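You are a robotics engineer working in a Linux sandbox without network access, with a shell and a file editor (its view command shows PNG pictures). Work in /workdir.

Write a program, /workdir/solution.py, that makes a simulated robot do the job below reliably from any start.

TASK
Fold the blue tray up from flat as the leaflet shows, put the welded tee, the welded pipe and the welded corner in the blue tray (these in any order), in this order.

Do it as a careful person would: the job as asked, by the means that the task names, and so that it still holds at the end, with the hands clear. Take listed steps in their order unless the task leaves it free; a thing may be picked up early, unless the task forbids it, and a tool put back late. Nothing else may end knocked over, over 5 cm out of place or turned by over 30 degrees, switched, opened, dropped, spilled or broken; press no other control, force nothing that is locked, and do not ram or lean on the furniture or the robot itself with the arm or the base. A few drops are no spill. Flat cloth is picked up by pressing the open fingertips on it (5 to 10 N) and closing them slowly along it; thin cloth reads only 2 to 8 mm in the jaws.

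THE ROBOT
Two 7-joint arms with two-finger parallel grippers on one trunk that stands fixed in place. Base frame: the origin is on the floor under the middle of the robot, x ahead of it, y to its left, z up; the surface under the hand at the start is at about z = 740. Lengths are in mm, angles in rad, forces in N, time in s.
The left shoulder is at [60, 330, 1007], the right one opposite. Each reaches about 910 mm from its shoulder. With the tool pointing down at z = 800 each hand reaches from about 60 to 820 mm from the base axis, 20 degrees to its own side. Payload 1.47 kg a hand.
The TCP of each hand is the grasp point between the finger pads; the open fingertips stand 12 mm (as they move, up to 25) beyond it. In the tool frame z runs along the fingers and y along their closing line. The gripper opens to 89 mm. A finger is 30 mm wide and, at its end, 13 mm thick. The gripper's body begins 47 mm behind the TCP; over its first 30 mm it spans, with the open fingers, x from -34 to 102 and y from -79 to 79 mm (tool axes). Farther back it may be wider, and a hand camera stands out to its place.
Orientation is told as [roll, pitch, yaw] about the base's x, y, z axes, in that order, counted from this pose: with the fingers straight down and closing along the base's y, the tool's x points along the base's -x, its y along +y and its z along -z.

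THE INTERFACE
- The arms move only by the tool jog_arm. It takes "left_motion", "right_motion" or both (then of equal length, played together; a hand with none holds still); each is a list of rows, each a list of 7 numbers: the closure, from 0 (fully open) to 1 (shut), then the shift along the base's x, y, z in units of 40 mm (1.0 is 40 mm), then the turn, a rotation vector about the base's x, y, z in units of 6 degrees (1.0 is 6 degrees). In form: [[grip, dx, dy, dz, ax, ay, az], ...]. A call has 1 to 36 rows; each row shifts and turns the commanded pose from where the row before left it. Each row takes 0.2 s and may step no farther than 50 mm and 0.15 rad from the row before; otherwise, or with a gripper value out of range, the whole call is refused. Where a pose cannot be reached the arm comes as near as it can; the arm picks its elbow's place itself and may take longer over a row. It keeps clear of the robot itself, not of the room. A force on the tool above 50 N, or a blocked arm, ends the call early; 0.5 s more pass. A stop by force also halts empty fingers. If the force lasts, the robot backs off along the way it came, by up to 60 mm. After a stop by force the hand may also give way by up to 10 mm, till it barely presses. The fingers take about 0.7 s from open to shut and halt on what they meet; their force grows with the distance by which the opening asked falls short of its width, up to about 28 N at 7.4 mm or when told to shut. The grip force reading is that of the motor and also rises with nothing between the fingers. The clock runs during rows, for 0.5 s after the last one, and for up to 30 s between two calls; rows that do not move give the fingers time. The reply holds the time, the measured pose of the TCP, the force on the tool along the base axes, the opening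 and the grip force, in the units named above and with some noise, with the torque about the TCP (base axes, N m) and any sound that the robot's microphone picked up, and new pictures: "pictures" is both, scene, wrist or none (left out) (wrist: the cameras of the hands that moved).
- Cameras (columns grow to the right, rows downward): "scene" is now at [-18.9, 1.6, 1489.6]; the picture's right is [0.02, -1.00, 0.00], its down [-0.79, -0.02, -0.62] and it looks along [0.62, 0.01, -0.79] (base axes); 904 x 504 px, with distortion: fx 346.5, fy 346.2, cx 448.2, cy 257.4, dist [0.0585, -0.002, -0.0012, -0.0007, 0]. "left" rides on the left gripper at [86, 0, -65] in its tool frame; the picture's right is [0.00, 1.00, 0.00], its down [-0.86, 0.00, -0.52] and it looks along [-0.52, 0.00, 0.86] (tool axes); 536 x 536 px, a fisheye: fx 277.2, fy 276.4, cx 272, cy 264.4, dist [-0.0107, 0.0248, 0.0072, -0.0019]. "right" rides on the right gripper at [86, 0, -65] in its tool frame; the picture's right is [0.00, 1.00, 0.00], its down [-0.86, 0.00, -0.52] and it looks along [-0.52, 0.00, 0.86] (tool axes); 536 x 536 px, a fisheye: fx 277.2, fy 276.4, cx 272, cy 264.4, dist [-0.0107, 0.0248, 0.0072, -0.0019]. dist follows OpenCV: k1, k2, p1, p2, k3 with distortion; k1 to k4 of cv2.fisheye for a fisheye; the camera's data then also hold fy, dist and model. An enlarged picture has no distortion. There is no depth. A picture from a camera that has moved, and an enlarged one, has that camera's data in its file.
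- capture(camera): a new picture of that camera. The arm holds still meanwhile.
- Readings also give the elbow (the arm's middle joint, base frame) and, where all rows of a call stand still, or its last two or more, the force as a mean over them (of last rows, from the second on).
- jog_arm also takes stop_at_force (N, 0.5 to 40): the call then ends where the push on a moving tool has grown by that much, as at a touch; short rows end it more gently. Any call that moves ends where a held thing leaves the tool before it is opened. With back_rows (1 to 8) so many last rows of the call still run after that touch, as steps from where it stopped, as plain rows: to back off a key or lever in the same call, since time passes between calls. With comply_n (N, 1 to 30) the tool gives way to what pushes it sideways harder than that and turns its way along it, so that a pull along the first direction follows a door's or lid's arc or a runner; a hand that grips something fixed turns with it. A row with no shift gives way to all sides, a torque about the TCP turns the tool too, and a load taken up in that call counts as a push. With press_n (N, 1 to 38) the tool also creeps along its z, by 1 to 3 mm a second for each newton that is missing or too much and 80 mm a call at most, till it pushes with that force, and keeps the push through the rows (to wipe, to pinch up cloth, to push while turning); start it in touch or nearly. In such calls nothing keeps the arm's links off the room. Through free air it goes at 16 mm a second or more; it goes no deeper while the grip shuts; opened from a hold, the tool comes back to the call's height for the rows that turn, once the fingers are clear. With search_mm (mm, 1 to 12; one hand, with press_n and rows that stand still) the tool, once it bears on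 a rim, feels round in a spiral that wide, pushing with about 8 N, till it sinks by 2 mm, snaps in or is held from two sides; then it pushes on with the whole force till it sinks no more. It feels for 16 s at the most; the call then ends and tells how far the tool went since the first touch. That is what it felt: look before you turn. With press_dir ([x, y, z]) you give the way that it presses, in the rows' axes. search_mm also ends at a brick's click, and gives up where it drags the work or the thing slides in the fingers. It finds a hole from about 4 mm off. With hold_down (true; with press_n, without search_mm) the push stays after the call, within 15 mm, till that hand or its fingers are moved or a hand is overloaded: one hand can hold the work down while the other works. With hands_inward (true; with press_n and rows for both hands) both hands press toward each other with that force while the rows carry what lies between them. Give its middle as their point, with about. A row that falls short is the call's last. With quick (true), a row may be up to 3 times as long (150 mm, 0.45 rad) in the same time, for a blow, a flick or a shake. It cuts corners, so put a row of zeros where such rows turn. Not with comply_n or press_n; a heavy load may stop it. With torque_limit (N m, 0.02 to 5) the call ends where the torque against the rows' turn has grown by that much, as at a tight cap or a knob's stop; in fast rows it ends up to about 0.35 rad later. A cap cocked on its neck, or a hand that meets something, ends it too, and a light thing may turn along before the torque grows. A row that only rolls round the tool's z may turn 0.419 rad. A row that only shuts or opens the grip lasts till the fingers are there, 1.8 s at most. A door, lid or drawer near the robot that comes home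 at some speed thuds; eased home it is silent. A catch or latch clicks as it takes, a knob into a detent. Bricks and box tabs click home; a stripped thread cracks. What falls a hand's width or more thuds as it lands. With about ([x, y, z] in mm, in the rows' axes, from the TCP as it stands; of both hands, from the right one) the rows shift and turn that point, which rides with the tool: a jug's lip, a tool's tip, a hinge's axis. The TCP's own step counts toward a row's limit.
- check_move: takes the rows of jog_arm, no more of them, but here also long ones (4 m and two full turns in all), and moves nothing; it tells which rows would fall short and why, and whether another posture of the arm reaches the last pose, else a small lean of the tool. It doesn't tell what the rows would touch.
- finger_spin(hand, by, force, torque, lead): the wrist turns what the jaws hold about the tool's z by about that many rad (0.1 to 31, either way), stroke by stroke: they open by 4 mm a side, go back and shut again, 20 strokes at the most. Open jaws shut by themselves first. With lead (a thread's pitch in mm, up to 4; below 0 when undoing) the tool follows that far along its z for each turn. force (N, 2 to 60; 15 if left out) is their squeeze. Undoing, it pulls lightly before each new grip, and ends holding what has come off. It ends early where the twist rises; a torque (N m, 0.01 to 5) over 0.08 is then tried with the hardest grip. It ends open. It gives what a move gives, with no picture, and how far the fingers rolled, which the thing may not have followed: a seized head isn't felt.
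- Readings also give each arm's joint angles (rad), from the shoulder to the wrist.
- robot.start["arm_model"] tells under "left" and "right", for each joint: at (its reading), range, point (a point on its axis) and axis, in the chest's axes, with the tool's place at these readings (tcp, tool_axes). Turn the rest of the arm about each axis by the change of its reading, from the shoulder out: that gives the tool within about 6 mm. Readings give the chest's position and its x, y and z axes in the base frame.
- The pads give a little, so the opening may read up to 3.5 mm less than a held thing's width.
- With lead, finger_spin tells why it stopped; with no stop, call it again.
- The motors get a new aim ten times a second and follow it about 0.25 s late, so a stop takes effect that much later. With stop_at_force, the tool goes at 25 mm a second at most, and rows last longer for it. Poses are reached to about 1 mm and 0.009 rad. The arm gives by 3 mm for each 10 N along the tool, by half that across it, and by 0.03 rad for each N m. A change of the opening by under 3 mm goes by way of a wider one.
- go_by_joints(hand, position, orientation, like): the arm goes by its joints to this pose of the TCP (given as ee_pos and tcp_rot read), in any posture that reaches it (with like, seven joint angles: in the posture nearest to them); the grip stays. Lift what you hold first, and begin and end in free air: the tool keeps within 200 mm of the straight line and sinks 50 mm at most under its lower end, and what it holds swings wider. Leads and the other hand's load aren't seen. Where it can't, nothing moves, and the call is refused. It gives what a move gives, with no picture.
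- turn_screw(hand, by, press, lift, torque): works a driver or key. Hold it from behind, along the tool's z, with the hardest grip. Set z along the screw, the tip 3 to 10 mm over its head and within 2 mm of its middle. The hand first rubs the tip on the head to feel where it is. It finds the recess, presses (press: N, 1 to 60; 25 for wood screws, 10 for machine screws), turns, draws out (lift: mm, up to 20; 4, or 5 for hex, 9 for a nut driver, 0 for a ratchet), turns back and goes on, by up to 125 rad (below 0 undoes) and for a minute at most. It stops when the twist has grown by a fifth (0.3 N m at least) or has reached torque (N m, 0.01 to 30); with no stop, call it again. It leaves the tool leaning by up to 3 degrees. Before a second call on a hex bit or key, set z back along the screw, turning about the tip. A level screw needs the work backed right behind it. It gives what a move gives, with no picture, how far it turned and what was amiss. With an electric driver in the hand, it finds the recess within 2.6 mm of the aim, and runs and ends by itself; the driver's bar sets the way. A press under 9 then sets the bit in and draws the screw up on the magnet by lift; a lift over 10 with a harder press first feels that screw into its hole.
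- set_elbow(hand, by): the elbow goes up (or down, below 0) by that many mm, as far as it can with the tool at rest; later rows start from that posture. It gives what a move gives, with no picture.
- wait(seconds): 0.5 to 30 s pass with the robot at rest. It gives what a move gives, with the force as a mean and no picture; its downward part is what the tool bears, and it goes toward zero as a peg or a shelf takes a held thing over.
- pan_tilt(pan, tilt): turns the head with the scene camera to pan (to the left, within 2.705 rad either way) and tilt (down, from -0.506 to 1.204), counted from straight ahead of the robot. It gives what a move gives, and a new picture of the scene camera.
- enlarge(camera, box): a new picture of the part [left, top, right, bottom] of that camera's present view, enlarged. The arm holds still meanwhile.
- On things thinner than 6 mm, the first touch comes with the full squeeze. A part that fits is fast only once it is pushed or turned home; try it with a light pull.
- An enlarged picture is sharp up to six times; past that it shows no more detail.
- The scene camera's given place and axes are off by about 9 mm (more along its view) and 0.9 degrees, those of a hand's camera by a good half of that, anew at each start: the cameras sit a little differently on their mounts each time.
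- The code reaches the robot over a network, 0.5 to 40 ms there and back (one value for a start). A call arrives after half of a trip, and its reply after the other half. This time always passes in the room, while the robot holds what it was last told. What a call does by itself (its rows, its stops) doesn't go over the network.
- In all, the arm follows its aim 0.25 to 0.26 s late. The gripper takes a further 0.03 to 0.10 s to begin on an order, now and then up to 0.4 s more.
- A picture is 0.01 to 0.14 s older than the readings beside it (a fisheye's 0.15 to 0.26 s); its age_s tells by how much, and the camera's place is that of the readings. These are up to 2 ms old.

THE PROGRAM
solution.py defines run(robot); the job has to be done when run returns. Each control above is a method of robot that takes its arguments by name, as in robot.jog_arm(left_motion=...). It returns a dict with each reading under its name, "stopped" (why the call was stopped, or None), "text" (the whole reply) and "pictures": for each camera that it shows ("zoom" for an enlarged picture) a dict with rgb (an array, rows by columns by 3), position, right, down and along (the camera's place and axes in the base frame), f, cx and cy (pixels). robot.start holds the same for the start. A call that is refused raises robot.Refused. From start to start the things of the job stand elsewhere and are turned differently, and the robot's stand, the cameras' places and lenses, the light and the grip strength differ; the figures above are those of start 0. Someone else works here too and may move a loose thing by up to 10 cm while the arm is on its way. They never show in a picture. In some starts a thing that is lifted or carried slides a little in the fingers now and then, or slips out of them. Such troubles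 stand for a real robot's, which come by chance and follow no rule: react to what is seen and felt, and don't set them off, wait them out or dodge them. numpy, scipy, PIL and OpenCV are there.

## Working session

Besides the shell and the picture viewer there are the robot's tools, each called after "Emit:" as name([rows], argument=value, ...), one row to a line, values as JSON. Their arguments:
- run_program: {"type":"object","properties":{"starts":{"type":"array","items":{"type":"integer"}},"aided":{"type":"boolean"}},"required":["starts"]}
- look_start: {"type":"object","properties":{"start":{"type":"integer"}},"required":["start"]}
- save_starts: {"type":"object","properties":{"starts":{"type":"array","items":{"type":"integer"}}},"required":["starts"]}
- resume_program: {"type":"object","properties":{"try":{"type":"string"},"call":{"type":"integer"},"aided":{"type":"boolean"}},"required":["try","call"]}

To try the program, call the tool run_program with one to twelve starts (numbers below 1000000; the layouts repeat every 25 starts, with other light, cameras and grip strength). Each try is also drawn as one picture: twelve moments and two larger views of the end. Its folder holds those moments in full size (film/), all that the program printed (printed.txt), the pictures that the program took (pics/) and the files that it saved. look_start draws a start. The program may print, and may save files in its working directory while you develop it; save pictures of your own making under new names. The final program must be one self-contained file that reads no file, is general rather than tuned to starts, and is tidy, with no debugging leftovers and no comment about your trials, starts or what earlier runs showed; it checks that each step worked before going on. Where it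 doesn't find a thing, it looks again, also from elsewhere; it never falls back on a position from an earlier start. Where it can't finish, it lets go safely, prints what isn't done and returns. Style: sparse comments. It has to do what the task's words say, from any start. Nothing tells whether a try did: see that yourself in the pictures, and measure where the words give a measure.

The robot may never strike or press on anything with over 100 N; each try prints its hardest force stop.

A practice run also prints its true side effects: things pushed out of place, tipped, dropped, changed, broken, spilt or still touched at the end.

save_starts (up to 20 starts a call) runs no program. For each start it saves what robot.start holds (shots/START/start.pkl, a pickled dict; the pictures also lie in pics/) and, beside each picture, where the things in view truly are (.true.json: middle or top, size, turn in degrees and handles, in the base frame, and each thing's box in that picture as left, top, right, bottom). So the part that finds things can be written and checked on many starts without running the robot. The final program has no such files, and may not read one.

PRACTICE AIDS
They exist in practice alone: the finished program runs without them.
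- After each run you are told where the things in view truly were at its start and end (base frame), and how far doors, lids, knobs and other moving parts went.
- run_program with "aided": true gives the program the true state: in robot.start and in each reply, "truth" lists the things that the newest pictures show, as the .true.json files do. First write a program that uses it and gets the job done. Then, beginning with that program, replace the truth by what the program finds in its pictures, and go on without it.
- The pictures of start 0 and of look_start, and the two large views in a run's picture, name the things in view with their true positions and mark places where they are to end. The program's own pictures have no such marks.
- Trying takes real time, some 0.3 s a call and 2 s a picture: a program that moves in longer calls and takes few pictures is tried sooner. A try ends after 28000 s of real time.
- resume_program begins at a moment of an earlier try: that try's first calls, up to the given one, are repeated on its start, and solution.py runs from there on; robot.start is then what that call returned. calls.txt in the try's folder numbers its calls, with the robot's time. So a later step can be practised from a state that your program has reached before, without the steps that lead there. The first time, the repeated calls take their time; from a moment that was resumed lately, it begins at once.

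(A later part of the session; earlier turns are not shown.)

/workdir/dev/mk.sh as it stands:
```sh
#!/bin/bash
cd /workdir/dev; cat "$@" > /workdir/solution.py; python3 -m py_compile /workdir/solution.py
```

```bash
cd /workdir/runs; for s in 0 4 8 9; do echo "== $s"; cat 081_start$s/log.txt | cut -c1-180 | awk 'NR<26 || NR%3==0' | head -44; done
```

```text
== 0
617.5 -43.1 -16.2 W  [ 750.4 -103.9  740. ] -1.0 deep 23.211110789561623
9  t=13 l [439.7 460.2 260. ] [0 0 1] r [ 439.9 -460.2  260.2] [ 0  0 -1] | T 618 -36 -16
>> 9 tug
  > 10 right hand out of reach, approached as far as the arm can: row 8 (row 8: joint 2, 7 at its end (1 is at the shoulder); short by 20.0 mm and 0.122 rad)
tug: out of reach
617.4 -43.1 -16.2 W  [ 750.4 -103.9  740. ] -1.0 deep 23.110493416577302
19  t=30 l [439.7 460.2 259.8] [0 0 0] r [ 440.  -460.2  260. ] [-1  0  0] | T 618 -36 -16 L 755 -96 1 | w1:19 e11:25
>> 19 tug
  > 20 right hand out of reach, approached as far as the arm can: row 8 (row 8: joint 2, 7 at its end (1 is at the shoulder); short by 18.0 mm and 0.122 rad)
tug: out of reach
27 end t=47 l [439.9 460.1 259.9] [0 0 0] r [ 440.4 -460.   260. ] [ 0  0 -1] | T 618 -36 -16 L 755 -96 1 | w1:19 e11:25
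== 4
559.7 -13.3 51.9 W - [752.5 -28.1 740. ] 8.0 deep 18.17112405755592
8  t=11 l [439.8 460.  260. ] [0 0 0] r [ 440.1 -460.1  259.9] [1 1 0] | T 575 -1 52
>> 8 tug
   slots error [-11.3 103.7   0. ] -1.3
   slots error [-11.6 103.4   0. ] -1.3
18 s t=31 hook [493  45] [-8.7 -5.6  3. ] [-1  0  7] tq -0.0 dy -0.3 f [736  37  10] [ 0 -1  0] | T 575 -6 53 L 775 -22 10 e:1 i:12
20 s t=33 hook [491  45] [-10.4  -4.9   3.1] [-1  0  5] tq -0.0 dy -0.3 f [736  37  10] [0 0 0] | T 574 -5 53 L 775 -23 10 e:0 i:12
22 s t=35 hook [488  44] [-15.2  -4.    3. ] [-2  1  7] tq -0.0 dy 0.7 f [736  37  10] [0 0 0] | T 574 -4 52 L 774 -26 10 e:1 i:11
24 s t=36 hook [485  45] [-19.   -3.4   3. ] [1 0 6] tq -0.1 dy 1.7 f [736  37  10] [0 1 0] | T 573 -2 51 L 773 -25 9 e:1 i:10
26 s t=38 hook [482  45] [-21.6  -3.6   3. ] [-2  1  7] tq 0.1 dy 1.7 f [736  37  10] [0 0 1] | T 572 0 51 L 772 -26 9 e:1 i:11
28 s t=40 hook [479  44] [-23.9  -3.7   2.8] [ 0  0 10] tq 0.0 dy 1.7 f [736  37  10] [0 0 0] | T 570 1 51 L 770 -28 10 e:1 i:10
30 s t=42 hook [476  45] [-28.1  -4.7   2.9] [-1 -1  7] tq 0.0 dy 2.7 f [736  37  10] [0 0 0] | T 568 4 50 L 767 -27 10 e:2 i:9
32 s t=44 hook [472  45] [-30.6  -1.7   2.6] [-1  1  8] tq -0.1 dy 2.7 f [736  37  10] [1 1 0] | T 568 4 50 L 767 -27 9 e:2 i:10
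34 s t=46 hook [470  45] [-34.   -0.3   3.2] [-5  5 19] tq 0.3 dy 3.7 f [736  37  11] [ 1 -1  0] | T 569 4 49 L 770 -31 10 i:5
36 p t=50 hook [470  42] [-35.6  -0.8   2.7] [-3  3 10] tq -0.0 dy 4.3 f [737  37   9] [1 0 0] | T 569 3 49 L 770 -33 10 i:5
38 p t=53 hook [466  40] [-37.3  -0.1   3.2] [0 0 1] tq -0.0 dy 4.2 f [738  37  10] [1 0 0] | T 567 2 49 L 768 -33 10 i:5
40 p t=56 hook [460  41] [-40.9   2.9   2. ] [-2  2 12] tq 0.1 dy 4.2 f [737  37  10] [ 0 -1  1] | T 566 3 49 L 767 -32 9 i:6
42 p t=60 hook [457  39] [-44.3   3.8   2.2] [ 1 -2  3] tq 0.0 dy 4.3 f [737  37  10] [-1 -1  0] | T 566 3 49 L 766 -32 9 e:1 i:7
44 p t=64 hook [454  38] [-49.5   4.9  -1. ] [-1  2 14] tq -0.0 dy 5.3 f [738  37  10] [0 0 0] | T 566 4 48 L 766 -34 9 e:0 i:5
   STOP 45 stopped in row 2 (left hand): the force on the tool passed its limit at 50 N (the readings are from after the stop); the commanded pose is now the measured one
46 p t=68 hook [450  36] [-51.4   8.3   3.1] [0 0 8] tq -0.0 dy 4.2 f [738  37  10] [-1 -1  0] | T 567 3 49 L 767 -35 9 e:1 i:8
48 p t=72 hook [445  36] [-57.   10.7   2.6] [-2  2 12] tq 0.2 dy 5.2 f [738  37  10] [1 0 0] | T 567 3 48 L 766 -35 8 e:0 i:7
50 p t=76 hook [441  34] [-61.7  13.5   1.8] [0 1 8] tq -0.1 dy 5.5 f [737  37  10] [1 0 0] | T 568 3 48 L 767 -35 8 e:0 i:7
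   STOP 51 stopped in row 1 (left hand): the force on the tool passed its limit at 50 N (the readings are from after the stop); the commanded pose is now the measured one
561.4 -18.2 51.7 W - [757.8 -57.3 740. ] 12.0 deep 12.789563052715232
>> 65 tug
75 s t=116 hook [499  45] [-3.8 -1.2  2.7] [ 0 -1  3] tq -0.0 dy -1.5 f [742  50  11] [ 0  0 -1] | T 582 -11 54 L 790 -47 15 e:0 i:5
77 s t=118 hook [495  45] [-3.2  0.9  2.1] [0 0 1] tq 0.0 dy -1.5 f [742  50  11] [ 0 -1  0] | T 580 -13 54 L 788 -48 15 i:5
   STOP 83 stopped (left hand): the force on the tool passed its limit at 50 N (the readings are from after the stop); the commanded pose is now the measured one
85 s t=124 hook [485  46] [-6.5  1.7  1.6] [0 0 6] tq -0.0 dy -0.5 f [742  50  12] [1 2 0] | T 571 -11 53 L 780 -48 12 i:5
87 s t=127 hook [482  46] [-7.8  1.5  1.6] [ 0 -1  1] tq 0.0 dy -0.5 f [742  50  12] [0 0 0] | T 569 -10 53 L 778 -47 11 i:6
91 s t=131 hook [476  47] [-6.9  1.3  2.2] [0 0 5] tq 0.0 dy -1.5 f [742  50  12] [-5 -1  6] | T 563 -8 54 L 776 -43 9 i:6
93 p t=134 hook [471  45] [-8.   1.1  2.4] [ 4 -2  2] tq 0.5 dy -1.5 f [745  52  13] [-2  0  1] | T 559 -9 54 L 775 -41 7 i:5
  > 95 stopped (left hand): the force on the tool passed its limit at 50 N (the readings are from after the stop); the commanded pose is now the measured one
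99 p t=143 hook [462  44] [-5.8  2.3  2.1] [1 1 1] tq -0.0 dy -1.4 f [743  53  11] [-2  0  3] | T 550 -11 55 L 772 -44 3 i:5
101 p t=145 hook [456  43] [-7.   1.   1.8] [ 1 -1  2] tq 0.3 dy -1.4 f [741  54  10] [-2  0  2] | T 544 -10 55 L 770 -44 1 i:3
103 p t=147 hook [452  44] [-7.7  1.7  2.1] [-2  4 12] tq 0.3 dy -0.8 f [742  53  11] [-1  0  2] | T 541 -9 55 L 767 -45 0 i:4
105 p t=149 hook [450  41] [-7.1  2.6  3.3] [ 4 -2  1] tq 0.2 dy -1.3 f [743  54  13] [-3  0  5] | T 540 -11 56 L 768 -47 0 i:4
   STOP 110 stopped in row 1 (left hand): the force on the tool passed its limit at 50 N (the readings are from after the stop); the commanded pose is now the measured one
== 8
566.8 87.2 60.6 W -1 [722.6  -0.2 740. ] 1.5 deep 80.56170773413352
8  t=12 l [440.1 459.9 260. ] [0 0 0] r [ 440.5 -459.7  260.4] [0 0 0] | T 574 90 62
>> 8 tug
   slots error [ 4.3 96.2  0. ] -1.4
   slots error [ 5.6 92.   0. ] -1.2
18 s t=30 hook [499 144] [  5.7 -13.7   2.8] [ 0 -2  5] tq 0.1 dy -1.2 f [716 100  11] [-1  1 -1] | T 573 96 61 L 740 -2 4 e:41 o:22 s:25 i:73
20 s t=32 hook [497 144] [ 3.4 -9.6  1.9] [ 0 -3  6] tq 0.0 dy -1.2 f [716 100  11] [ 0  0 -1] | T 576 96 61 L 740 -2 4 w:3 e:44 o:25 s:28 i:76
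22 s t=34 hook [495 144] [ 1.1 -6.8  1.4] [ 1 -1  6] tq 0.1 dy -1.2 f [716 100  11] [0 0 0] | T 577 97 61 L 740 -2 4 w:4 e:45 o:26 s:30 i:77
24 s t=36 hook [493 143] [-2.1 -4.   0.3] [ 1 -2  6] tq 0.0 dy -1.2 f [716 100  11] [-1  0  0] | T 579 98 61 L 740 -2 4 w:6 e:47 o:28 s:32 i:79
26 s t=38 hook [490 144] [-1.8  0.5  0.4] [-4  5 24] tq -0.4 dy -2.2 f [716 100  11] [0 0 0] | T 581 98 62 L 740 -2 4 w:7 e:49 o:30 s:34 i:83
   STOP 27 stopped in row 2 (left hand): the held thing left the tool; the commanded pose is now the measured one
   STOP 28 stopped in row 1 (left hand): the held thing left the tool; the commanded pose is now the measured one
30 s t=42 hook [489 144] [-1.   3.7  2.4] [-3  3 19] tq -0.1 dy -3.2 f [716 100  11] [-1  0  0] | T 583 97 63 L 740 -2 4 w:8 e:51 o:33 s:37 i:86
32 s t=44 hook [484 143] [-2.5  4.7  2.7] [-1  0  6] tq -0.0 dy -4.2 f [716 100  11] [0 1 1] | T 581 99 64 L 740 -2 4 w:5 e:49 o:32 s:36 i:85
34 s t=46 hook [481 143] [-4.3  3.9  2.8] [ 1 -2  2] tq 0.0 dy -5.2 f [716 100  11] [-1  0  0] | T 578 102 65 L 740 -2 4 w:1 e:46 o:29 s:34 i:84
36 s t=48 hook [477 144] [-4.4  4.4  2.7] [2 0 5] tq 0.1 dy -6.2 f [716 100  11] [0 0 0] | T 576 105 66 L 750 24 7 e:37 o:19 s:23 i:72
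38 p t=51 hook [472 142] [-9.4  4.   1.8] [-7  6 32] tq 0.0 dy -7.0 f [716 100  10] [ 0  0 -1] | T 573 109 67 L 748 33 8 e:37 o:19 s:23 i:72
   STOP 39 stopped in row 2 (left hand): the held thing left the tool; the commanded pose is now the measured one
41 p t=56 hook [472 141] [-8.   9.8  3.7] [-2  1  6] tq 0.1 dy -8.0 f [715 101  10] [ 0  0 -1] | T 578 107 68 L 755 34 9 e:37 o:19 s:23 i:72
43 p t=60 hook [467 140] [-9.8 22.1  3.3] [-1  0  5] tq 0.1 dy -8.9 f [716 100   9] [0 0 0] | T 586 105 69 L 758 34 10 w:0 e:43 o:25 s:29 i:78
45 p t=64 hook [463 140] [-12.1  26.2   2.4] [-1 -1  7] tq 0.1 dy -9.7 f [716 100  10] [ 1  0 -1] | T 587 108 70 L 758 34 10 w:1 e:44 o:27 s:31 i:81
47 p t=67 hook [459 138] [-19.2  28.3  -0.1] [ 1 -1  9] tq 0.1 dy -9.6 f [716 100  10] [0 0 0] | T 588 112 70 L 766 45 11 e:38 o:20 s:24 i:73
49 p t=71 hook [456 139] [-22.4  31.9  -1.7] [-5  6 22] tq 0.1 dy -9.4 f [716 100  10] [-1  0 -1] | T 589 114 70 L 767 48 11 e:38 o:20 s:24 i:73
51 p t=75 hook [455 137] [-25.   34.2   0.8] [1 1 8] tq -0.1 dy -9.3 f [716 100  10] [0 1 0] | T 591 114 70 L 770 48 12 e:39 o:21 s:25 i:73
53 p t=79 hook [451 136] [-28.1  35.9   0.6] [ 1 -2  5] tq 0.1 dy -9.4 f [716 100  10] [0 0 1] | T 590 115 70 L 769 49 12 e:39 o:21 s:25 i:73
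   STOP 56 stopped in row 2 (left hand): the held thing left the tool; the commanded pose is now the measured one
>> 71 tug
  > 75 left hand out of reach, approached as far as the arm can: row 3 (row 3: the arm would meet the other arm; short by 13.0 mm and 0.0 rad)
  > 81 left hand out of reach, approached as far as the arm can: row 1 (row 1: the arm would meet the other arm; short by 13.0 mm and 0.0 rad)
  > 87 right hand out of reach, approached as far as the arm can: row 1 (row 1: the arm would meet the other arm; short by 13.0 mm and 0.0 rad)
  File "solution.py", line 191, in move
  File "solution.py", line 1528, in _both2
RuntimeError: hands would meet
== 9
562.3 148.4 -45.4 W  [747.9  79.3 740. ] 5.0 deep 41.560332659583345
9  t=16 l [440.2 459.7 259.9] [1 0 1] r [ 439.6 -459.9  259.9] [ 0  0 -1] | T 564 167 -44
>> 9 tug
   slots error [   2.  -105.3    0. ] -0.1
   slots error [   1.7 -106.3    0. ] 0.9
19 s t=34 hook [504  98] [ 6.6 -1.   2.5] [-2 -1  6] tq -0.0 dy 0.9 f [733 158  11] [-2  1  0] | T 570 174 -45 L 757 105 5 e:19 i:41
21 s t=36 hook [502 100] [ 4.3 -1.3  2.3] [1 1 6] tq 0.0 dy 0.9 f [733 158  11] [-1  0  1] | T 570 174 -45 L 757 105 5 e:19 i:41
23 s t=37 hook [500  99] [3.6 1.3 1.4] [2 1 8] tq 0.0 dy 0.9 f [733 158  11] [-1 -1  1] | T 570 174 -45 L 757 105 5 e:19 i:41
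25 s t=39 hook [497  98] [-1.   2.   1.4] [ 2  1 10] tq 0.1 dy -0.1 f [733 158  11] [-4  0  5] | T 570 172 -44 L 756 104 5 e:19 i:40
27 s t=41 hook [494  97] [-4.   2.4  1.7] [4 3 4] tq 0.1 dy -0.1 f [732 157  12] [-5 -1  1] | T 569 169 -44 L 755 101 6 e:21 s:0 i:43
29 s t=42 hook [491  97] [-6.5  2.3  1.6] [6 4 3] tq 0.2 dy -0.1 f [731 157  12] [-4 -1  3] | T 568 167 -44 L 754 100 6 e:21 i:43
31 s t=44 hook [490  95] [-7.4  2.3  1.5] [ 6  3 10] tq 0.2 dy -0.1 f [730 156  12] [-9  0  7] | T 567 165 -44 L 753 99 6 e:21 i:43
33 s t=46 hook [489  95] [-7.5  1.8  1.2] [12  3  6] tq 0.2 dy -0.1 f [729 155  12] [-8 -2  3] | T 566 164 -44 L 752 98 6 e:21 i:43
35 p t=50 hook [488  95] [-7.7  2.2  1.1] [15  4 10] tq 0.1 dy 0.3 f [730 154  12] [-17  -2   4] | T 566 164 -44 L 752 97 6 e:21 i:43
37 p t=54 hook [489  95] [-8.   2.6  1. ] [16  5 19] tq -0.2 dy 0.6 f [731 155  12] [-25  -4  10] | T 567 164 -44 L 753 96 6 e:21 s:0 i:43
39 p t=57 hook [490  95] [-9.1  2.6  0.7] [25  8 11] tq 0.1 dy 0.2 f [734 155  13] [-31  -6   7] | T 569 164 -44 L 755 96 6 e:21 s:0 i:43
41 p t=61 hook [490  96] [-9.6  2.7  0.4] [30  6 18] tq -0.2 dy 0.4 f [735 156  13] [-33  -7  10] | T 569 164 -44 L 756 96 6 e:20 i:42
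43 p t=73 hook [489  96] [-8.8  2.   0.4] [28  5 27] tq 0.2 dy 1.0 f [736 157  14] [-31  -9  13] | T 568 163 -45 L 757 95 6 e:19 i:42
45 p t=76 hook [487  96] [-9.   3.3  0.4] [35 10 17] tq -0.2 dy 1.4 f [735 157  14] [-35  -8  16] | T 567 164 -45 L 756 95 6 e:19 i:42
47 p t=80 hook [485  97] [-9.7  2.6  0.6] [34  6 14] tq -0.0 dy 1.0 f [734 157  14] [-28  -9  11] | T 565 164 -45 L 755 93 7 e:20 s:0 i:44
49 p t=91 hook [483  97] [-9.5  2.1  0.3] [34  7 18] tq -0.3 dy 0.9 f [733 156  14] [-27  -9  14] | T 563 164 -45 L 754 93 7 e:19 i:44
51 p t=102 hook [482  98] [-7.8  2.2  0.1] [29  7 22] tq -0.0 dy 1.3 f [733 156  13] [-29  -8  23] | T 562 164 -46 L 754 93 7 e:18 i:44
53 p t=105 hook [481  98] [-8.7  2.5  0.6] [30  7 22] tq -0.1 dy 1.3 f [734 156  13] [-34  -8  27] | T 562 164 -46 L 754 93 7 e:18 i:44
   STOP 55 stopped (left hand): the force on the tool passed its limit at 50 N (the readings are from after the stop); the commanded pose is now the measured one
  > 55 stopped (left hand): the force on the tool passed its limit at 50 N (the readings are from after the stop); the commanded pose is now the measured one
   STOP 56 stopped in row 1 (right hand): the held thing left the tool; the commanded pose is now the measured one
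62 p t=118 hook [467 102] [-27.7  14.    0.6] [1 2 8] tq -0.1 dy -0.0 f [733 158  10] [-3  0  2] | T 568 164 -45 L 758 95 7 e:19 i:44
68 p t=129 hook [454 104] [-41.2  22.   -2.6] [1 0 8] tq -0.0 dy -1.1 f [733 158  10] [-2 -1  2] | T 569 164 -44 L 757 96 6 e:19 i:41
85  t=150 l [440.  459.9 260. ] [-1  0  0] r [ 440.4 -459.8  259.3] [0 0 1] | T 572 164 -43 L 756 97 6 | e11:23 s1:1 i1:43
   slots error [   2.5 -105.5    0. ] 0.0
99 s t=168 hook [509  88] [4.1 1.  1.9] [-1 -2 10] tq 0.1 dy 0.0 f [734 149  10] [0 0 1] | T 576 166 -43 L 759 101 5 e:22 i:41
105 s t=174 hook [501  86] [-4.9  2.5  1.8] [4 2 4] tq 0.1 dy -1.0 f [733 148  10] [-4  1  1] | T 574 160 -42 L 755 97 5 e:23 i:40
111 p t=181 hook [496  84] [-8.6  2.3  1. ] [15  6  8] tq 0.2 dy -0.3 f [732 146  12] [-13  -4   2] | T 572 155 -42 L 754 92 5 e:22 i:39
117 p t=192 hook [496  84] [-10.4   2.2   0. ] [26  5 22] tq -0.1 dy -0.3 f [735 146  13] [-28  -7   7] | T 573 154 -42 L 756 91 5 e:21 i:38
123 p t=210 hook [491  87] [-10.4   1.7   0.1] [30  3 24] tq -0.0 dy 0.7 f [736 148  14] [-36  -8  20] | T 569 155 -43 L 755 89 6 e:21 i:41
129 p t=229 hook [443  90] [-56.5  42.1 -10.7] [4 0 9] tq 0.1 dy -1.2 f [738 154   9] [-1  0  1] | T 580 161 -41 L 767 101 7 e:20 i:39
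   STOP 139 stopped in row 3 (right hand): the held thing left the tool; the commanded pose is now the measured one
```

```bash
cd /workdir; ls; ls src; wc -l src/*.py; cat src/dev.sh src/mk.sh; cat src/x_run.py
```

```text
__pycache__
dev
pics
runs
shots
solution.py
src
start0
a_base.py
b_tray.py
c_eyes.py
c_see.py
d_fold.py
d_free.py
dev.sh
e_parts.py
f_job.py
mk.sh
ortho.py
rec.py
resume.py
sub.py
t1.py
t2.py
t3.py
t_load.py
x_click.py
x_close.py
x_fold.py
x_jam.py
x_job.py
x_run.py
x_survey.py
y_truth.py
z_dbg.py
  241 src/a_base.py
  165 src/b_tray.py
   84 src/c_eyes.py
  267 src/c_see.py
  321 src/d_fold.py
  135 src/d_free.py
   83 src/e_parts.py
  188 src/f_job.py
   14 src/ortho.py
   15 src/rec.py
    3 src/resume.py
    2 src/sub.py
   18 src/t1.py
   11 src/t2.py
   11 src/t3.py
   13 src/t_load.py
   18 src/x_click.py
    7 src/x_close.py
   50 src/x_fold.py
   44 src/x_jam.py
   78 src/x_job.py
   26 src/x_run.py
   34 src/x_survey.py
   15 src/y_truth.py
   47 src/z_dbg.py
 1890 total
#!/bin/bash
cd /workdir/src; ./mk.sh a_base.py b_tray.py c_see.py c_eyes.py d_fold.py d_free.py e_parts.py f_job.py z_dbg.py y_truth.py x_job.py x_jam.py x_run.py
#!/bin/bash
cd /workdir/src; cat "$@" > /workdir/solution.py; python3 -m py_compile /workdir/solution.py
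LEAN, PULL, ROUND = 20, 33, 150
def WATCH_TUG(arms, hook, fence, tag):
    arms.call('capture', camera='scene') if 0 else None
    f0 = {h: arms.force(h) for h in HANDS}; st = dict(arms.state); R = arms.robot.capture(camera='scene'); _note(R)
    t = true_tray(); l = true_leaflet() if 'leaflet' in TRUTH else None
    H = t.local(hook.where()); H[1] = abs(H[1]) - SLOT_Y
    print(arms.n, tag[0], 't=%.0f' % arms.state['clock'], 'hook', np.round(hook.where()[:2]).astype(int), H, np.round(hook.force()).astype(int), 'tq %.1f' % arms.state[hook.hand + '_torque'][2], 'dy %.1f' % wrap(heading(hook.rot[:, 1]) - t.yaw, 180),
          'f', np.round(fence.where() - (0, 0, 740)).astype(int), np.round(fence.force()).astype(int), '| T %d %d %d' % (*t.centre[:2], t.yaw),
          *(['L %d %d %d' % (*l.centre[:2], l.yaw)] + ['%s:%.0f' % (n[0][0], p[:, 0].max()) for n, p in overlaps(t, l).items()] if l else []))
_fs = find_slots
def find_slots(view, tray, end):
    cv2.imwrite('slots_%d.png' % JOB[0].arms.n, view.picture['rgb'][..., ::-1])
    r = _fs(view, tray, end); t = true_tray()
    print('   slots error', t.local(r.at(0, SLOT_Y * end, 0)), '%.1f' % wrap(r.yaw - t.yaw, 180)); return r
def MAIN(robot):
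    job = Job(robot); arms = job.arms; home = None; tray = None
    arms.rest(*HANDS); job.eyes.turn_head(0, 0.9)
    for k in range(2):
        arms.rest(*HANDS)
        tray = job.eyes.search(Tray(0, 0, 0))
        view = job.eyes.wide(); table = Table(view); tray = fit_tray(climb(tray, [view], (8, 4, 2)), [view]); l = table.leaflet; home = home or l
        print(show(tray)[:20], l.centre, l.yaw, 'deep', under(tray, l, 150)[:, 0].max()); rel(arms)
        if not len(under(tray, l)): break
        job.attempt(tug, arms, job.eyes, tray, table, home)
    arms.rest(*HANDS); rel(arms, 'end')
    topview(job, 'top1.png')
```

```bash
cd /workdir/src; cat a_base.py
```

```text
"""Folds the blue tray from its flat blank and puts the three welded parts in it."""
import copy
import re
from collections import Counter
from functools import partial

import cv2
import numpy as np
from scipy.ndimage import map_coordinates
from scipy.optimize import least_squares
from scipy.spatial.transform import Rotation

HANDS = ('left', 'right')
OTHER = {'left': 'right', 'right': 'left'}
SIDE = {'left': 1, 'right': -1}
DOWN = np.diag([-1.0, 1.0, -1.0])
UP = np.array([0.0, 0.0, 1.0])
STILL = [(None, None, None)]
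OPENING = 89.0
TABLE = 740.0
POSTURE = [-1.6, 0.6, 1.6, 2.1, -0.5, 1.2, -2.4]
HAND_BODY = [[(-8, 8), (-81, 81), (-100, -36)], [(-38, 38), (-50, 50), (-260, -47)], [(68, 104), (-16, 16), (-104, -60)],
             [(25, 70), (-6, 6), (-130, -90)], [(-67, -30), (-22, 22), (-145, -95)]]
JOINT_GIVE = np.array([0.5, 0.74, 1.66, 2.08, 5.5, 1.77, 0.0]) * 1e-6


class Trouble(Exception):
    """A step went wrong; the hands have to be freed before anything else is tried."""


class GiveUp(Exception):
    """The job cannot be finished."""


def vec(*values):
    return np.array(values, float)


def sin(degrees):
    return np.sin(np.radians(degrees))


def cos(degrees):
    return np.cos(np.radians(degrees))


def turn(rotvec):
    return Rotation.from_rotvec(rotvec).as_matrix()


def rx(degrees):
    return turn([np.radians(degrees), 0, 0])


def ry(degrees):
    return turn([0, np.radians(degrees), 0])


def rz(degrees):
    return turn([0, 0, np.radians(degrees)])


def wrap(degrees, period=360):
    return (degrees + period / 2) % period - period / 2


def norm(v):
    return np.linalg.norm(v, axis=-1)


def closure(width):
    return float(np.clip(1 - width / OPENING, 0, 1))


def finger_length(grip):
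    """How far the fingertips stand beyond the TCP."""
    return np.interp(grip, [0, 0.125, 0.25, 0.375, 0.5, 0.75, 1], [12.4, 16.3, 19.5, 22, 23.9, 25.3, 24.5])


def tip_at(point, rot, grip, finger=0):
    """The waypoint that puts one finger's inner tip edge (0: the middle between both) at a point."""
    return point - rot @ vec(0, finger * OPENING / 2 * (1 - grip), finger_length(grip)), rot, grip


def shoulder(hand):
    return vec(60, 330 * SIDE[hand], TABLE)


def nearer_hand(place):
    return 'left' if place[1] > 0 else 'right'


def heading(way):
    return np.degrees(np.arctan2(way[1], way[0]))


def wrist_yaw(hand, place, line):
    """The yaw, within the wrist's range at that place, that makes the fingers close along a heading."""
    return wrap(line + 90 - (middle := heading(place - shoulder(hand)) + 100 * SIDE[hand]), 180) + middle


def clearance(pose, points):
    """How far a hand in that pose stays from the points, and all but its fingers from the table."""
    place, rot, grip = pose
    half = OPENING / 2 * (1 - grip)
    boxes = np.array([[(-15, 15), (-half - 13, half + 13), (-5, finger_length(grip))],
                      [(-12, 12), (-half - 30, half + 30), (-47, -5)], *HAND_BODY])
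    local = ((points - place) @ rot)[:, None]
    gap = norm(np.maximum(np.maximum(boxes[..., 0] - local, local - boxes[..., 1]), 0)).min(initial=99)
    return min(gap, place[2] - TABLE + (boxes[2:] * rot[2][:, None]).min(axis=2).sum(axis=1).min())


class Arms:
    """Keeps the readings and the commanded poses, and turns waypoints (place, axes, closure) into rows."""

    def __init__(self, robot):
        self.robot = robot
        self.state = dict(robot.start)
        self.aim = {h: self.pose(h) for h in HANDS}
        self.grip = {h: closure(self.width(h)) for h in HANDS}
        self.clicks = 0

    def call(self, control, **args):
        reply = getattr(self.robot, control)(**args)
        self.state.update(reply)
        self.clicks += sum(line.count('click') for line in reply['text'].split('\n') if line.startswith('heard'))
        return reply

    def pose(self, hand):
        rot = Rotation.from_euler('xyz', self.state[hand + '_tcp_rot']).as_matrix() @ DOWN
        return vec(*self.state[hand + '_ee_pos']), rot

    def force(self, hand):
        return vec(*self.state[hand + '_contact_force'])

    def width(self, hand):
        return self.state[hand + '_gripper_width']

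    def joints(self, hand):
        """Point and axis of every joint, from the shoulder out, and the fingertip, in the chest's axes."""
        model = self.state['arm_model'][hand]
        rot, shift, joints = np.eye(3), np.zeros(3), []
        for point, axis, at, now in zip(model['point'], model['axis'], model['at'], self.state[hand + '_joint angles']):
            point, axis = rot @ point + shift, rot @ axis
            joints.append((point, axis))
            step = turn(axis * (now - at))
            rot, shift = step @ rot, step @ (shift - point) + point
        along = rot @ model['tool_axes'][2]
        return joints, rot @ model['tcp'] + shift + 24 * along, along

    def give(self, hand, force):
        """How far the fingertip yields to a force on it."""
        joints, tip, along = self.joints(hand)
        jacobian = np.array([np.cross(axis, tip - point) for point, axis in joints]).T
        return (jacobian * JOINT_GIVE @ jacobian.T + 0.16 * np.outer(along, along) + 0.04 * np.eye(3)) @ force

    def rows(self, hand, way, step, swing):
        (place, rot), grip = self.aim[hand], self.grip[hand]
        rows = []
        for to_place, to_rot, to_grip in way:
            to_place = place if to_place is None else to_place
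            to_rot = rot if to_rot is None else to_rot
            grip = grip if to_grip is None else to_grip
            shift, angle = to_place - place, Rotation.from_matrix(to_rot @ rot.T).as_rotvec()
            count = int(max(1, np.ceil(max(norm(shift) / step, norm(angle) / swing))))
            rows += [[float(v) for v in (grip, *shift / count / 40, *np.degrees(angle) / count / 6)]] * count
            place, rot = to_place, to_rot
        return rows, (place, rot), grip

    def both(self, ways, step=40, swing=0.14, carrying=False):
        """Plays the hands' waypoints together. False if a carried thing left the fingers."""
        plans = {h: self.rows(h, way, step, swing) for h, way in ways.items()}
        count = max(len(rows) for rows, _, _ in plans.values())
        for hand, (rows, self.aim[hand], self.grip[hand]) in plans.items():
            rows += [[self.grip[hand], 0, 0, 0, 0, 0, 0]] * (count - len(rows))
        for first in range(0, count, 36):
            reply = self.call('jog_arm', **{h + '_motion': plan[0][first:first + 36] for h, plan in plans.items()})
            short = [float(mm) + 60 * float(rad) for mm, rad in re.findall(r'short by ([\d.]+) mm and ([\d.]+) rad', reply['text'])]
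            stopped = reply['stopped'] or ('out of reach' if max(short, default=0) > 6 else None)
            if not stopped:
                continue
            self.aim.update({h: self.pose(h) for h in plans})
            if 'left the tool' not in stopped:
                raise Trouble(stopped)
            if carrying:
                return False
            return self.both({h: [(*plan[1], plan[2])] for h, plan in plans.items()}, step, swing)
        return True

    def move(self, hand, *way, **how):
        return self.both({hand: way}, **how)

    def feel(self, hand, place, force):
        """Goes toward a place till something is touched. Returns how far short of it the hand stopped."""
        rows, self.aim[hand], _ = self.rows(hand, [(place, None, None)], 5, 1)
        reply = self.call('jog_arm', stop_at_force=force, **{hand + '_motion': rows})
        if reply['stopped']:
            self.aim[hand] = self.pose(hand)
        return norm(self.aim[hand][0] - place)

    def reaches(self, hand, *way):
        rows = self.rows(hand, way, 150, 0.5)[0]
        return 'every row is in reach' in self.robot.check_move(**{hand + '_motion': rows})['text']

    def settle(self, *hands):
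        """In free air: takes the poses that the hands really have as the commanded ones."""
        self.both({h: STILL * 2 for h in hands})
        self.aim.update({h: self.pose(h) for h in hands})

    def unwind(self, hand, place, rot):
        """Goes to a pose in free air by the joints, into the arm's usual posture."""
        angles = Rotation.from_matrix(rot @ DOWN).as_euler('xyz')
        self.call('go_by_joints', hand=hand, position=place.tolist(), orientation=angles.tolist(), like=POSTURE)
        self.settle(hand)

    def rest(self, *hands):
        """Puts hands out to the sides, where their cameras look at the middle of the table."""
        for hand in hands:
            side, here = SIDE[hand], self.pose(hand)[0]
            place = vec(440, 460 * side, 1000)
            if norm(here - place) < 5:
                continue
            if here[2] < 1000:
                try:
                    self.move(hand, (vec(*here[:2], max(here[2], 900)), None, None), (vec(480, 300 * side, 980), None, 0))
                except Trouble:
                    pass
            self.unwind(hand, place, rx(-40 * side) @ rz(15 * side) @ DOWN)

    def withdraw(self):
        """Opens the fingers a little and takes both hands straight up, whatever they were doing."""
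        for hand in HANDS:
            for _ in range(4):
                place, rot = self.aim[hand] = self.pose(hand)
                if place[2] > TABLE + 125:
                    break
                try:
                    self.move(hand, (None, None, closure(self.width(hand) + 14)), *STILL * 2)
                    self.move(hand, (vec(*place[:2], TABLE + 140), None, None), step=15)
                except Trouble:
                    pass
```

```bash
cd /workdir/src; cat d_free.py; cat f_job.py
```

```text
SLOT_X, SLOT_Y = 35.5, 101.5


def under(tray, leaflet, margin=10):
    """The blank's rim points that lie behind the leaflet's foot, or nearly so, in the leaflet's axes."""
    points = leaflet.local(tray.points())
    return points[(points[:, 0] > -margin) & (np.abs(points[:, 1]) < leaflet.HALF + margin)]


def find_slots(view, tray, end):
    """The blank, moved to where a close view shows the two slots at one end of its floor."""
    grid = np.stack(np.meshgrid(np.arange(-85, 86.0), SLOT_Y * end + np.arange(-40, 41.0), CARD), axis=-1)[:, :, 0]
    tint = cv2.blur(np.nan_to_num(view.read(view.tint, view.project(tray.centre + grid @ tray.rot.T))), (27, 3))
    dip = np.minimum(np.roll(tint, 6, axis=0), np.roll(tint, -6, axis=0)) - tint
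    wide = cv2.dilate(dip, np.ones((3, 1)))
    pairs = np.minimum(wide[:, :-71], wide[:, 71:])[8:-8]
    if pairs.max() < 0.15 * np.median(tint):
        raise Trouble('the slots are not to be seen')
    row, column = np.unravel_index(np.argmax(pairs), pairs.shape)
    near, far = (grid[row + 6 + np.argmax(dip[row + 6:row + 11, c]), c] for c in (column, column + 71))
    turned = tray.shifted((0, 0, heading(far - near) / 2))
    return turned.shifted((*(tray.at(*(near + far) / 2) - turned.at(0, SLOT_Y * end, CARD))[:2], 0))


class Edge:
    """A leaning hand, told by the middle of its fingertips' lowest edge."""

    def __init__(self, arms, hand, out, lean, width):
        self.arms, self.hand, self.grip = arms, hand, closure(width)
        self.rot = rz(heading(-out)) @ ry(-lean) @ DOWN
        self.corner = vec(15, 0, finger_length(self.grip))

    def pose(self, point):
        return point - self.rot @ self.corner, self.rot, self.grip

    def where(self):
        place, rot = self.arms.pose(self.hand)
        return place + rot @ self.corner

    def force(self):
        return self.arms.force(self.hand)

    def corrected(self, shift, force, spin=0):
        """The way to an aim that shifts the edge, changes the force on it and turns the hand about it."""
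        step = 0.7 * (shift - self.arms.give(self.hand, force))
        place, rot = self.arms.aim[self.hand]
        point = place + rot @ self.corner + step * min(1, 10 / norm(step))
        self.rot = rz(spin) @ self.rot
        return [self.pose(point)]


def body(pose):
    boxes = [np.stack(np.meshgrid(*(np.linspace(*span, 6) for span in box)), axis=-1) for box in HAND_BODY]
    return pose[0] + np.reshape(boxes, (-1, 3)) @ pose[1].T


def plan_tug(arms, tray, leaflet, end):
    """The hand for the slots, the hand for the leaflet, and where along the leaflet's foot that one bears."""
    out, slots = tray.rot[:, 1] * end, tray.at(0, SLOT_Y * end, CARD)
    opposite = leaflet.local(slots)[1]
    offset = under(tray, leaflet)[:, 1].mean() - opposite
    first = nearer_hand(400 * out - leaflet.at(0, opposite, 0))
    for hand in first, OTHER[first]:
        hook, fence = Edge(arms, hand, out, LEAN, 56), Edge(arms, OTHER[hand], -leaflet.rot[:, 0], 30, OPENING)
        places = [np.clip(opposite + np.sign(offset) * d, -155, 155) for d in np.arange(min(abs(offset), 45), 200, 10)]
        places = [y for y in places if clearance(hook.pose(slots + UP * 20), body(fence.pose(leaflet.at(-30, y, 10)))) > 15]
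        if places and arms.reaches(fence.hand, *(fence.pose(leaflet.at(-20, places[0], z)) for z in (150, 10))):
            return hook, fence, places[0]
    raise Trouble('the leaflet is out of reach')


def bear(arms, seconds, ways):
    """Moves hands that bear on things and lets their forces settle. A jolt may end either early."""
    try:
        arms.both(ways, step=4)
    except Trouble:
        pass
    if arms.call('wait', seconds=seconds)['stopped']:
        arms.aim.update({hand: arms.pose(hand) for hand in ways if norm(arms.force(hand)) < 5})


def tug(arms, eyes, tray, table, home):
    """One hand holds the leaflet back, the other catches the floor's slots and draws the blank out from under it."""
    leaflet = table.leaflet
    back, side = leaflet.rot[:, 0], leaflet.rot[:, 1]
    end = -np.sign(tray.rot[:, 1] @ back)
    hook, fence, along = plan_tug(arms, tray, leaflet, end)

    def sight(tray):
        return find_slots(eyes.around(hook.hand, [tray.at(s * 50, SLOT_Y * end, 0) for s in SIGNS], 45, 1), tray, end)

    arms.both({fence.hand: [fence.pose(leaflet.at(-30, along, z)) for z in (170, 16)],
               hook.hand: [hook.pose(tray.at(0, 170 * end, 90) + (0, 90 * SIDE[hook.hand], 0))]})
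    arms.move(hook.hand, hook.pose(tray.at(0, 80 * end, 45)))
    arms.settle(*HANDS)
    error = (sight(tray).centre - tray.centre)
    tray, leaflet = tray.shifted((*error[:2], 0)), leaflet.shifted((*error[:2], 0))
    post = leaflet.at(np.clip(table.leaflet.local(home.at(0, along, 0))[0], -20, 20) - 10, along, 10)
    arms.move(fence.hand, fence.pose(post), step=10)
    tray = sight(tray)
    out, slots = tray.rot[:, 1] * end, tray.at(0, SLOT_Y * end, CARD)
    hook.rot = rz(heading(-out)) @ ry(-LEAN) @ DOWN
    way = rz(np.clip(wrap(heading(-back) - heading(out)), -35, 35)) @ out
    start = slots - way * 9
    arms.move(hook.hand, hook.pose(start + UP * 10), step=20)
    arms.move(hook.hand, hook.pose(start - arms.give(hook.hand, UP * 8)), step=5)
    for gone in range(0, 25, 3):
        bear(arms, 0.5, {hook.hand: hook.corrected((start + way * gone - hook.where()) * (1, 1, 0), UP * (8 - hook.force()[2]) / 2)})
        WATCH_TUG(arms, hook, fence, 'slide')
        if gone > 9 and hook.force() @ way < -8:
            break
    taut, began = hook.where(), arms.state['clock']
    reach = max(abs((post - taut) @ side), 45) + 10
    while arms.state['clock'] < began + ROUND and abs((post - hook.where()) @ side) < reach:
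        pull, held = hook.force() @ back, -fence.force() @ back
        if held > 4:
            taut = hook.where()
        if norm(hook.where() - taut) > 30 or table.margin(hook.where()) < 15:
            break
        more = np.clip(PULL - pull, -8, 7)
        sideways = hook.force() @ side
        sideways = np.clip(np.clip(sideways, -3, 3) - sideways, -8, 8)
        twist = arms.state[hook.hand + '_torque'][2]
        force = back * more + side * sideways + UP * (7 + 0.38 * (pull + more) - hook.force()[2])
        bear(arms, 2 if abs(more) + abs(sideways) > 4 else 10,
             {hook.hand: hook.corrected(back * ((post - fence.where()) @ back), force, np.clip(2 * twist, -2, 2)),
              fence.hand: fence.corrected(post - fence.where(), -back * more * (held > 4))})
        WATCH_TUG(arms, hook, fence, 'pull')
    for _ in range(2):
        bear(arms, 0.5, {edge.hand: edge.corrected(np.zeros(3), UP * 4 - edge.force()) for edge in (hook, fence)})
    arms.move(fence.hand, fence.pose(fence.where() - back * 15 + UP * 5), step=5)
    arms.both({hook.hand: [hook.pose(hook.where() + UP * 40), hook.pose(hook.where() + (0, 120 * SIDE[hook.hand], 110))],
               fence.hand: [fence.pose(fence.where() + (-10, 0, 40)), fence.pose(fence.where() + (-10, 60 * SIDE[fence.hand], 140))]})


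# Half sizes of the rectangles round the blank that have to be free of parts while it is slid and while it is folded.
SLIDING_ROOM = ((170, 205), (105, 320), (210, 110))
FOLDING_ROOM = ((175, 205), (100, 370), (210, 110))


class Job:
    def __init__(self, robot):
        self.arms = Arms(robot)
        self.eyes = Eyes(self.arms)
        self.tray = self.table = None
        self.parts, self.inside = [], []
        self.locked = set()

    def look(self):
        self.arms.rest(*HANDS)
        self.tray = self.eyes.measure(self.tray)

    def survey(self):
        """Finds the table, the leaflet and the parts that are not in the tray."""
        self.look()
        self.table = Table(self.eyes.wide())
        missing = [name for name in PRISMS if all(name != part.name for part in self.inside)]
        self.parts = self.eyes.find_parts(self.table, self.things(), missing)

    def things(self, *parts):
        return [self.tray, *parts] + ([self.table.leaflet] if self.table.leaflet else [])

    def attempt(self, step, *args):
        """Runs a step. If it goes wrong, the fingers let go and the hands rise."""
        try:
            step(*args)
            return True
        except Trouble as trouble:
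            print(f'{step.__name__}: {trouble}')
            self.arms.withdraw()
            return False

    def stations(self):
        """The poses through which the blank slides to where both hands can work on it."""
        front = self.table.front(40)
        x = front + 170 if front < 345 else min(front + 110, max(500, front + 85))
        goal, now = vec(max(x, 470), 40, 0), vec(*self.tray.centre[:2], self.tray.yaw)
        count = int(max(abs(now[2]) / 12, norm(goal[:2] - now[:2]) / 40)) + 1
        return np.linspace(now, goal, count + 1)

    def in_the_way(self, place, stations, margin=0):
        rooms = [(station, SLIDING_ROOM) for station in stations] + [(stations[-1], FOLDING_ROOM)]
        return any(np.all(np.abs(Thing(*station).local(place)[:2]) < vec(*half) + margin)
                   for station, halves in rooms for half in halves)

    def parking_place(self, hand, part, stations):
        """The nearest free place out of the blank's way, else one from where the other hand can take the part on."""
        others = cloud(self.things(*[p for p in self.parts if p.name != part.name]))
        places = [place for place in (vec(x, y, TABLE) for x in range(360, 720, 20) for y in range(-610, 611, 20))
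                  if self.table.margin(place) > 55 and 330 < norm(place - shoulder(hand)) < 630
                  and norm((others - place)[:, :2]).min() > 65]
        places = ([place for place in places if not self.in_the_way(place, stations, 15)]
                  or [place for place in places if place[1] * SIDE[hand] < -25])
        if not places:
            raise Trouble(f'no room to put the {part.name} aside')
        place = min(places, key=lambda place: norm(place - part.centre))
        swing = heading(place - shoulder(hand)) - heading(part.centre - shoulder(hand))
        return part.moved(*place[:2], part.yaw + swing)

    def shift_part(self, part, stations=None):
        """Puts a part in the tray, or aside if the blank has stations to pass or the part is too far off for that."""
        hand, others = nearer_hand(part.centre), [p for p in self.parts if p is not part]
        hover(self.arms, hand, part.centre, 130, self.things(*self.parts))
        views = [self.eyes.around(hand, [part.centre], 75, 0.8)]
        part = max(climb(part, views, (4, 2, 1, 0.5)), read_part([part.name], part.centre, views),
                   key=lambda p: likeness(p, views))
        if coverage(part, views) < 0.7:
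            raise Trouble(f'the {part.name} is not where it was')
        grasp = plan_grasp(self.arms, hand, part, self.things(*others))
        aside = stations is not None or grasp.lean
        if aside:
            goal = self.parking_place(hand, part, self.stations()[-1:] if stations is None else stations)
        else:
            goal = goal_in_tray(hand, grasp, self.tray, self.inside)
        pick(self.arms, hand, grasp)
        bring(self.arms, hand, grasp, goal, 0 if aside else CARD)
        if not aside:
            self.inside.append(goal)

    def place_blank(self):
        for _ in range(12):
            self.survey()
            stations = self.stations()
            blocking = [part for part in self.parts if self.in_the_way(part.centre, stations)]
            if blocking:
                self.attempt(self.shift_part, min(blocking, key=lambda part: part.centre[0]), stations)
            elif np.any(np.abs(stations[-1] - stations[0]) > (8, 20, 4)):
                self.attempt(carry, self.arms, self.tray, stations[1:])
                self.tray = self.tray.moved(*stations[-1])
            else:
                return
        raise GiveUp('the blank could not be slid to a place to fold it')

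    def close_end(self, hand):
        arms, tray, end, other = self.arms, self.tray, SIDE[hand], OTHER[hand]
        (hold_end if -end in self.locked else brace_ears)(arms, tray, other)
        clicks = arms.clicks
        pinched = (pinch_end if tray.bend['outer', end] > 80 else roll_end)(arms, tray, hand)
        let_go(arms, other)
        if pinched:
            press_home(arms, tray, hand)
        if arms.clicks > clicks:
            self.locked.add(end)
        leave_end(arms, hand)

    def next_fold(self, tried):
        """The step that the tray needs next, with its arguments, and the bends that it should leave."""
        bend, given = self.tray.bend, (self.arms, self.tray)
        self.locked = {end for end in self.locked if bend['outer', end] > 80}
        ends = [((self.close_end, hand), {(name, end): 90 for name in ('outer', 'strip', 'inner')}, end)
                for hand, end in SIDE.items() if end not in self.locked]
        for step, expected, end in ends:
            if bend['outer', end] > 25:
                return step, expected
        if not self.locked:
            if min(bend['wall', s] for s in SIGNS) < 6:
                return (prise_walls, *given, tried[prise_walls]), {('wall', s): 11 for s in SIGNS}
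            for hand, side in SIDE.items():
                if bend['wall', side] < 65:
                    return (raise_wall, *given, hand), {('wall', side): 82}
        for hand, end in SIDE.items():
            sides = [s for s in (-1, 1) if bend['ear', s, end] < (84 if tried[fold_ears] < 6 else 70)]
            if sides:
                return (fold_ears, *given, hand, sides), {('ear', s, end): 90 for s in sides}
        if not self.locked:
            if min(self.tray.flap(e) for e in SIGNS) < 7:
                return (prise_flaps, *given, tried[prise_flaps]), {('inner', e): 13 for e in SIGNS}
            if min(bend['wall', s] for s in SIGNS) < 79.5 and tried[tuck_walls] < 2:
                return (tuck_walls, *given, 'left', SIGNS), {('wall', s): 82 for s in SIGNS}
        return ends[0][:2] if ends else (None, None)

    def fold(self):
        tried = Counter()
        while True:
            step, expected = self.next_fold(tried)
            if not step:
                return
            tried[step[0]] += 1
            if tried[step[0]] > 8:
                raise GiveUp(f'{step[0].__name__} failed again and again')
            if self.attempt(*step):
                self.tray = self.tray.bent(expected)
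            self.look()

    def check_inside(self):
        """Looks down into the tray and notes which parts lie there."""
        hover(self.arms, 'left', self.tray.at(40, 0, 0), 190, self.things())
        view = self.eyes.around('left', self.tray.solids(), 10, 0.8)
        self.inside = read_contents(self.tray, view, self.inside)

    def fill(self):
        for _ in range(12):
            self.survey()
            if self.parts:
                if self.attempt(self.shift_part, min(self.parts, key=lambda part: part.centre[0])):
                    continue
            self.attempt(self.check_inside)
            if len(self.inside) == len(PRISMS):
                return
        raise GiveUp('not all parts were found and moved')

    def work(self):
        self.arms.rest(*HANDS)
        self.eyes.turn_head(0, 0.9)
        self.tray = self.eyes.calibrate(self.eyes.search(Tray(0, 0, 0)))
        self.place_blank()
        self.tray = self.eyes.calibrate(self.tray)
        self.fold()
        self.fill()


def run(robot):
    job = Job(robot)
    try:
        job.work()
    except (GiveUp, Trouble, robot.Refused) as reason:
        job.arms.withdraw()
        left = ['folding the tray'] * (len(job.locked) < 2)
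        left += [f'the {name}' for name in PRISMS if all(name != part.name for part in job.inside)]
        print(f'Not done: {", ".join(left)} ({reason}).')
    job.arms.rest(*HANDS)
```

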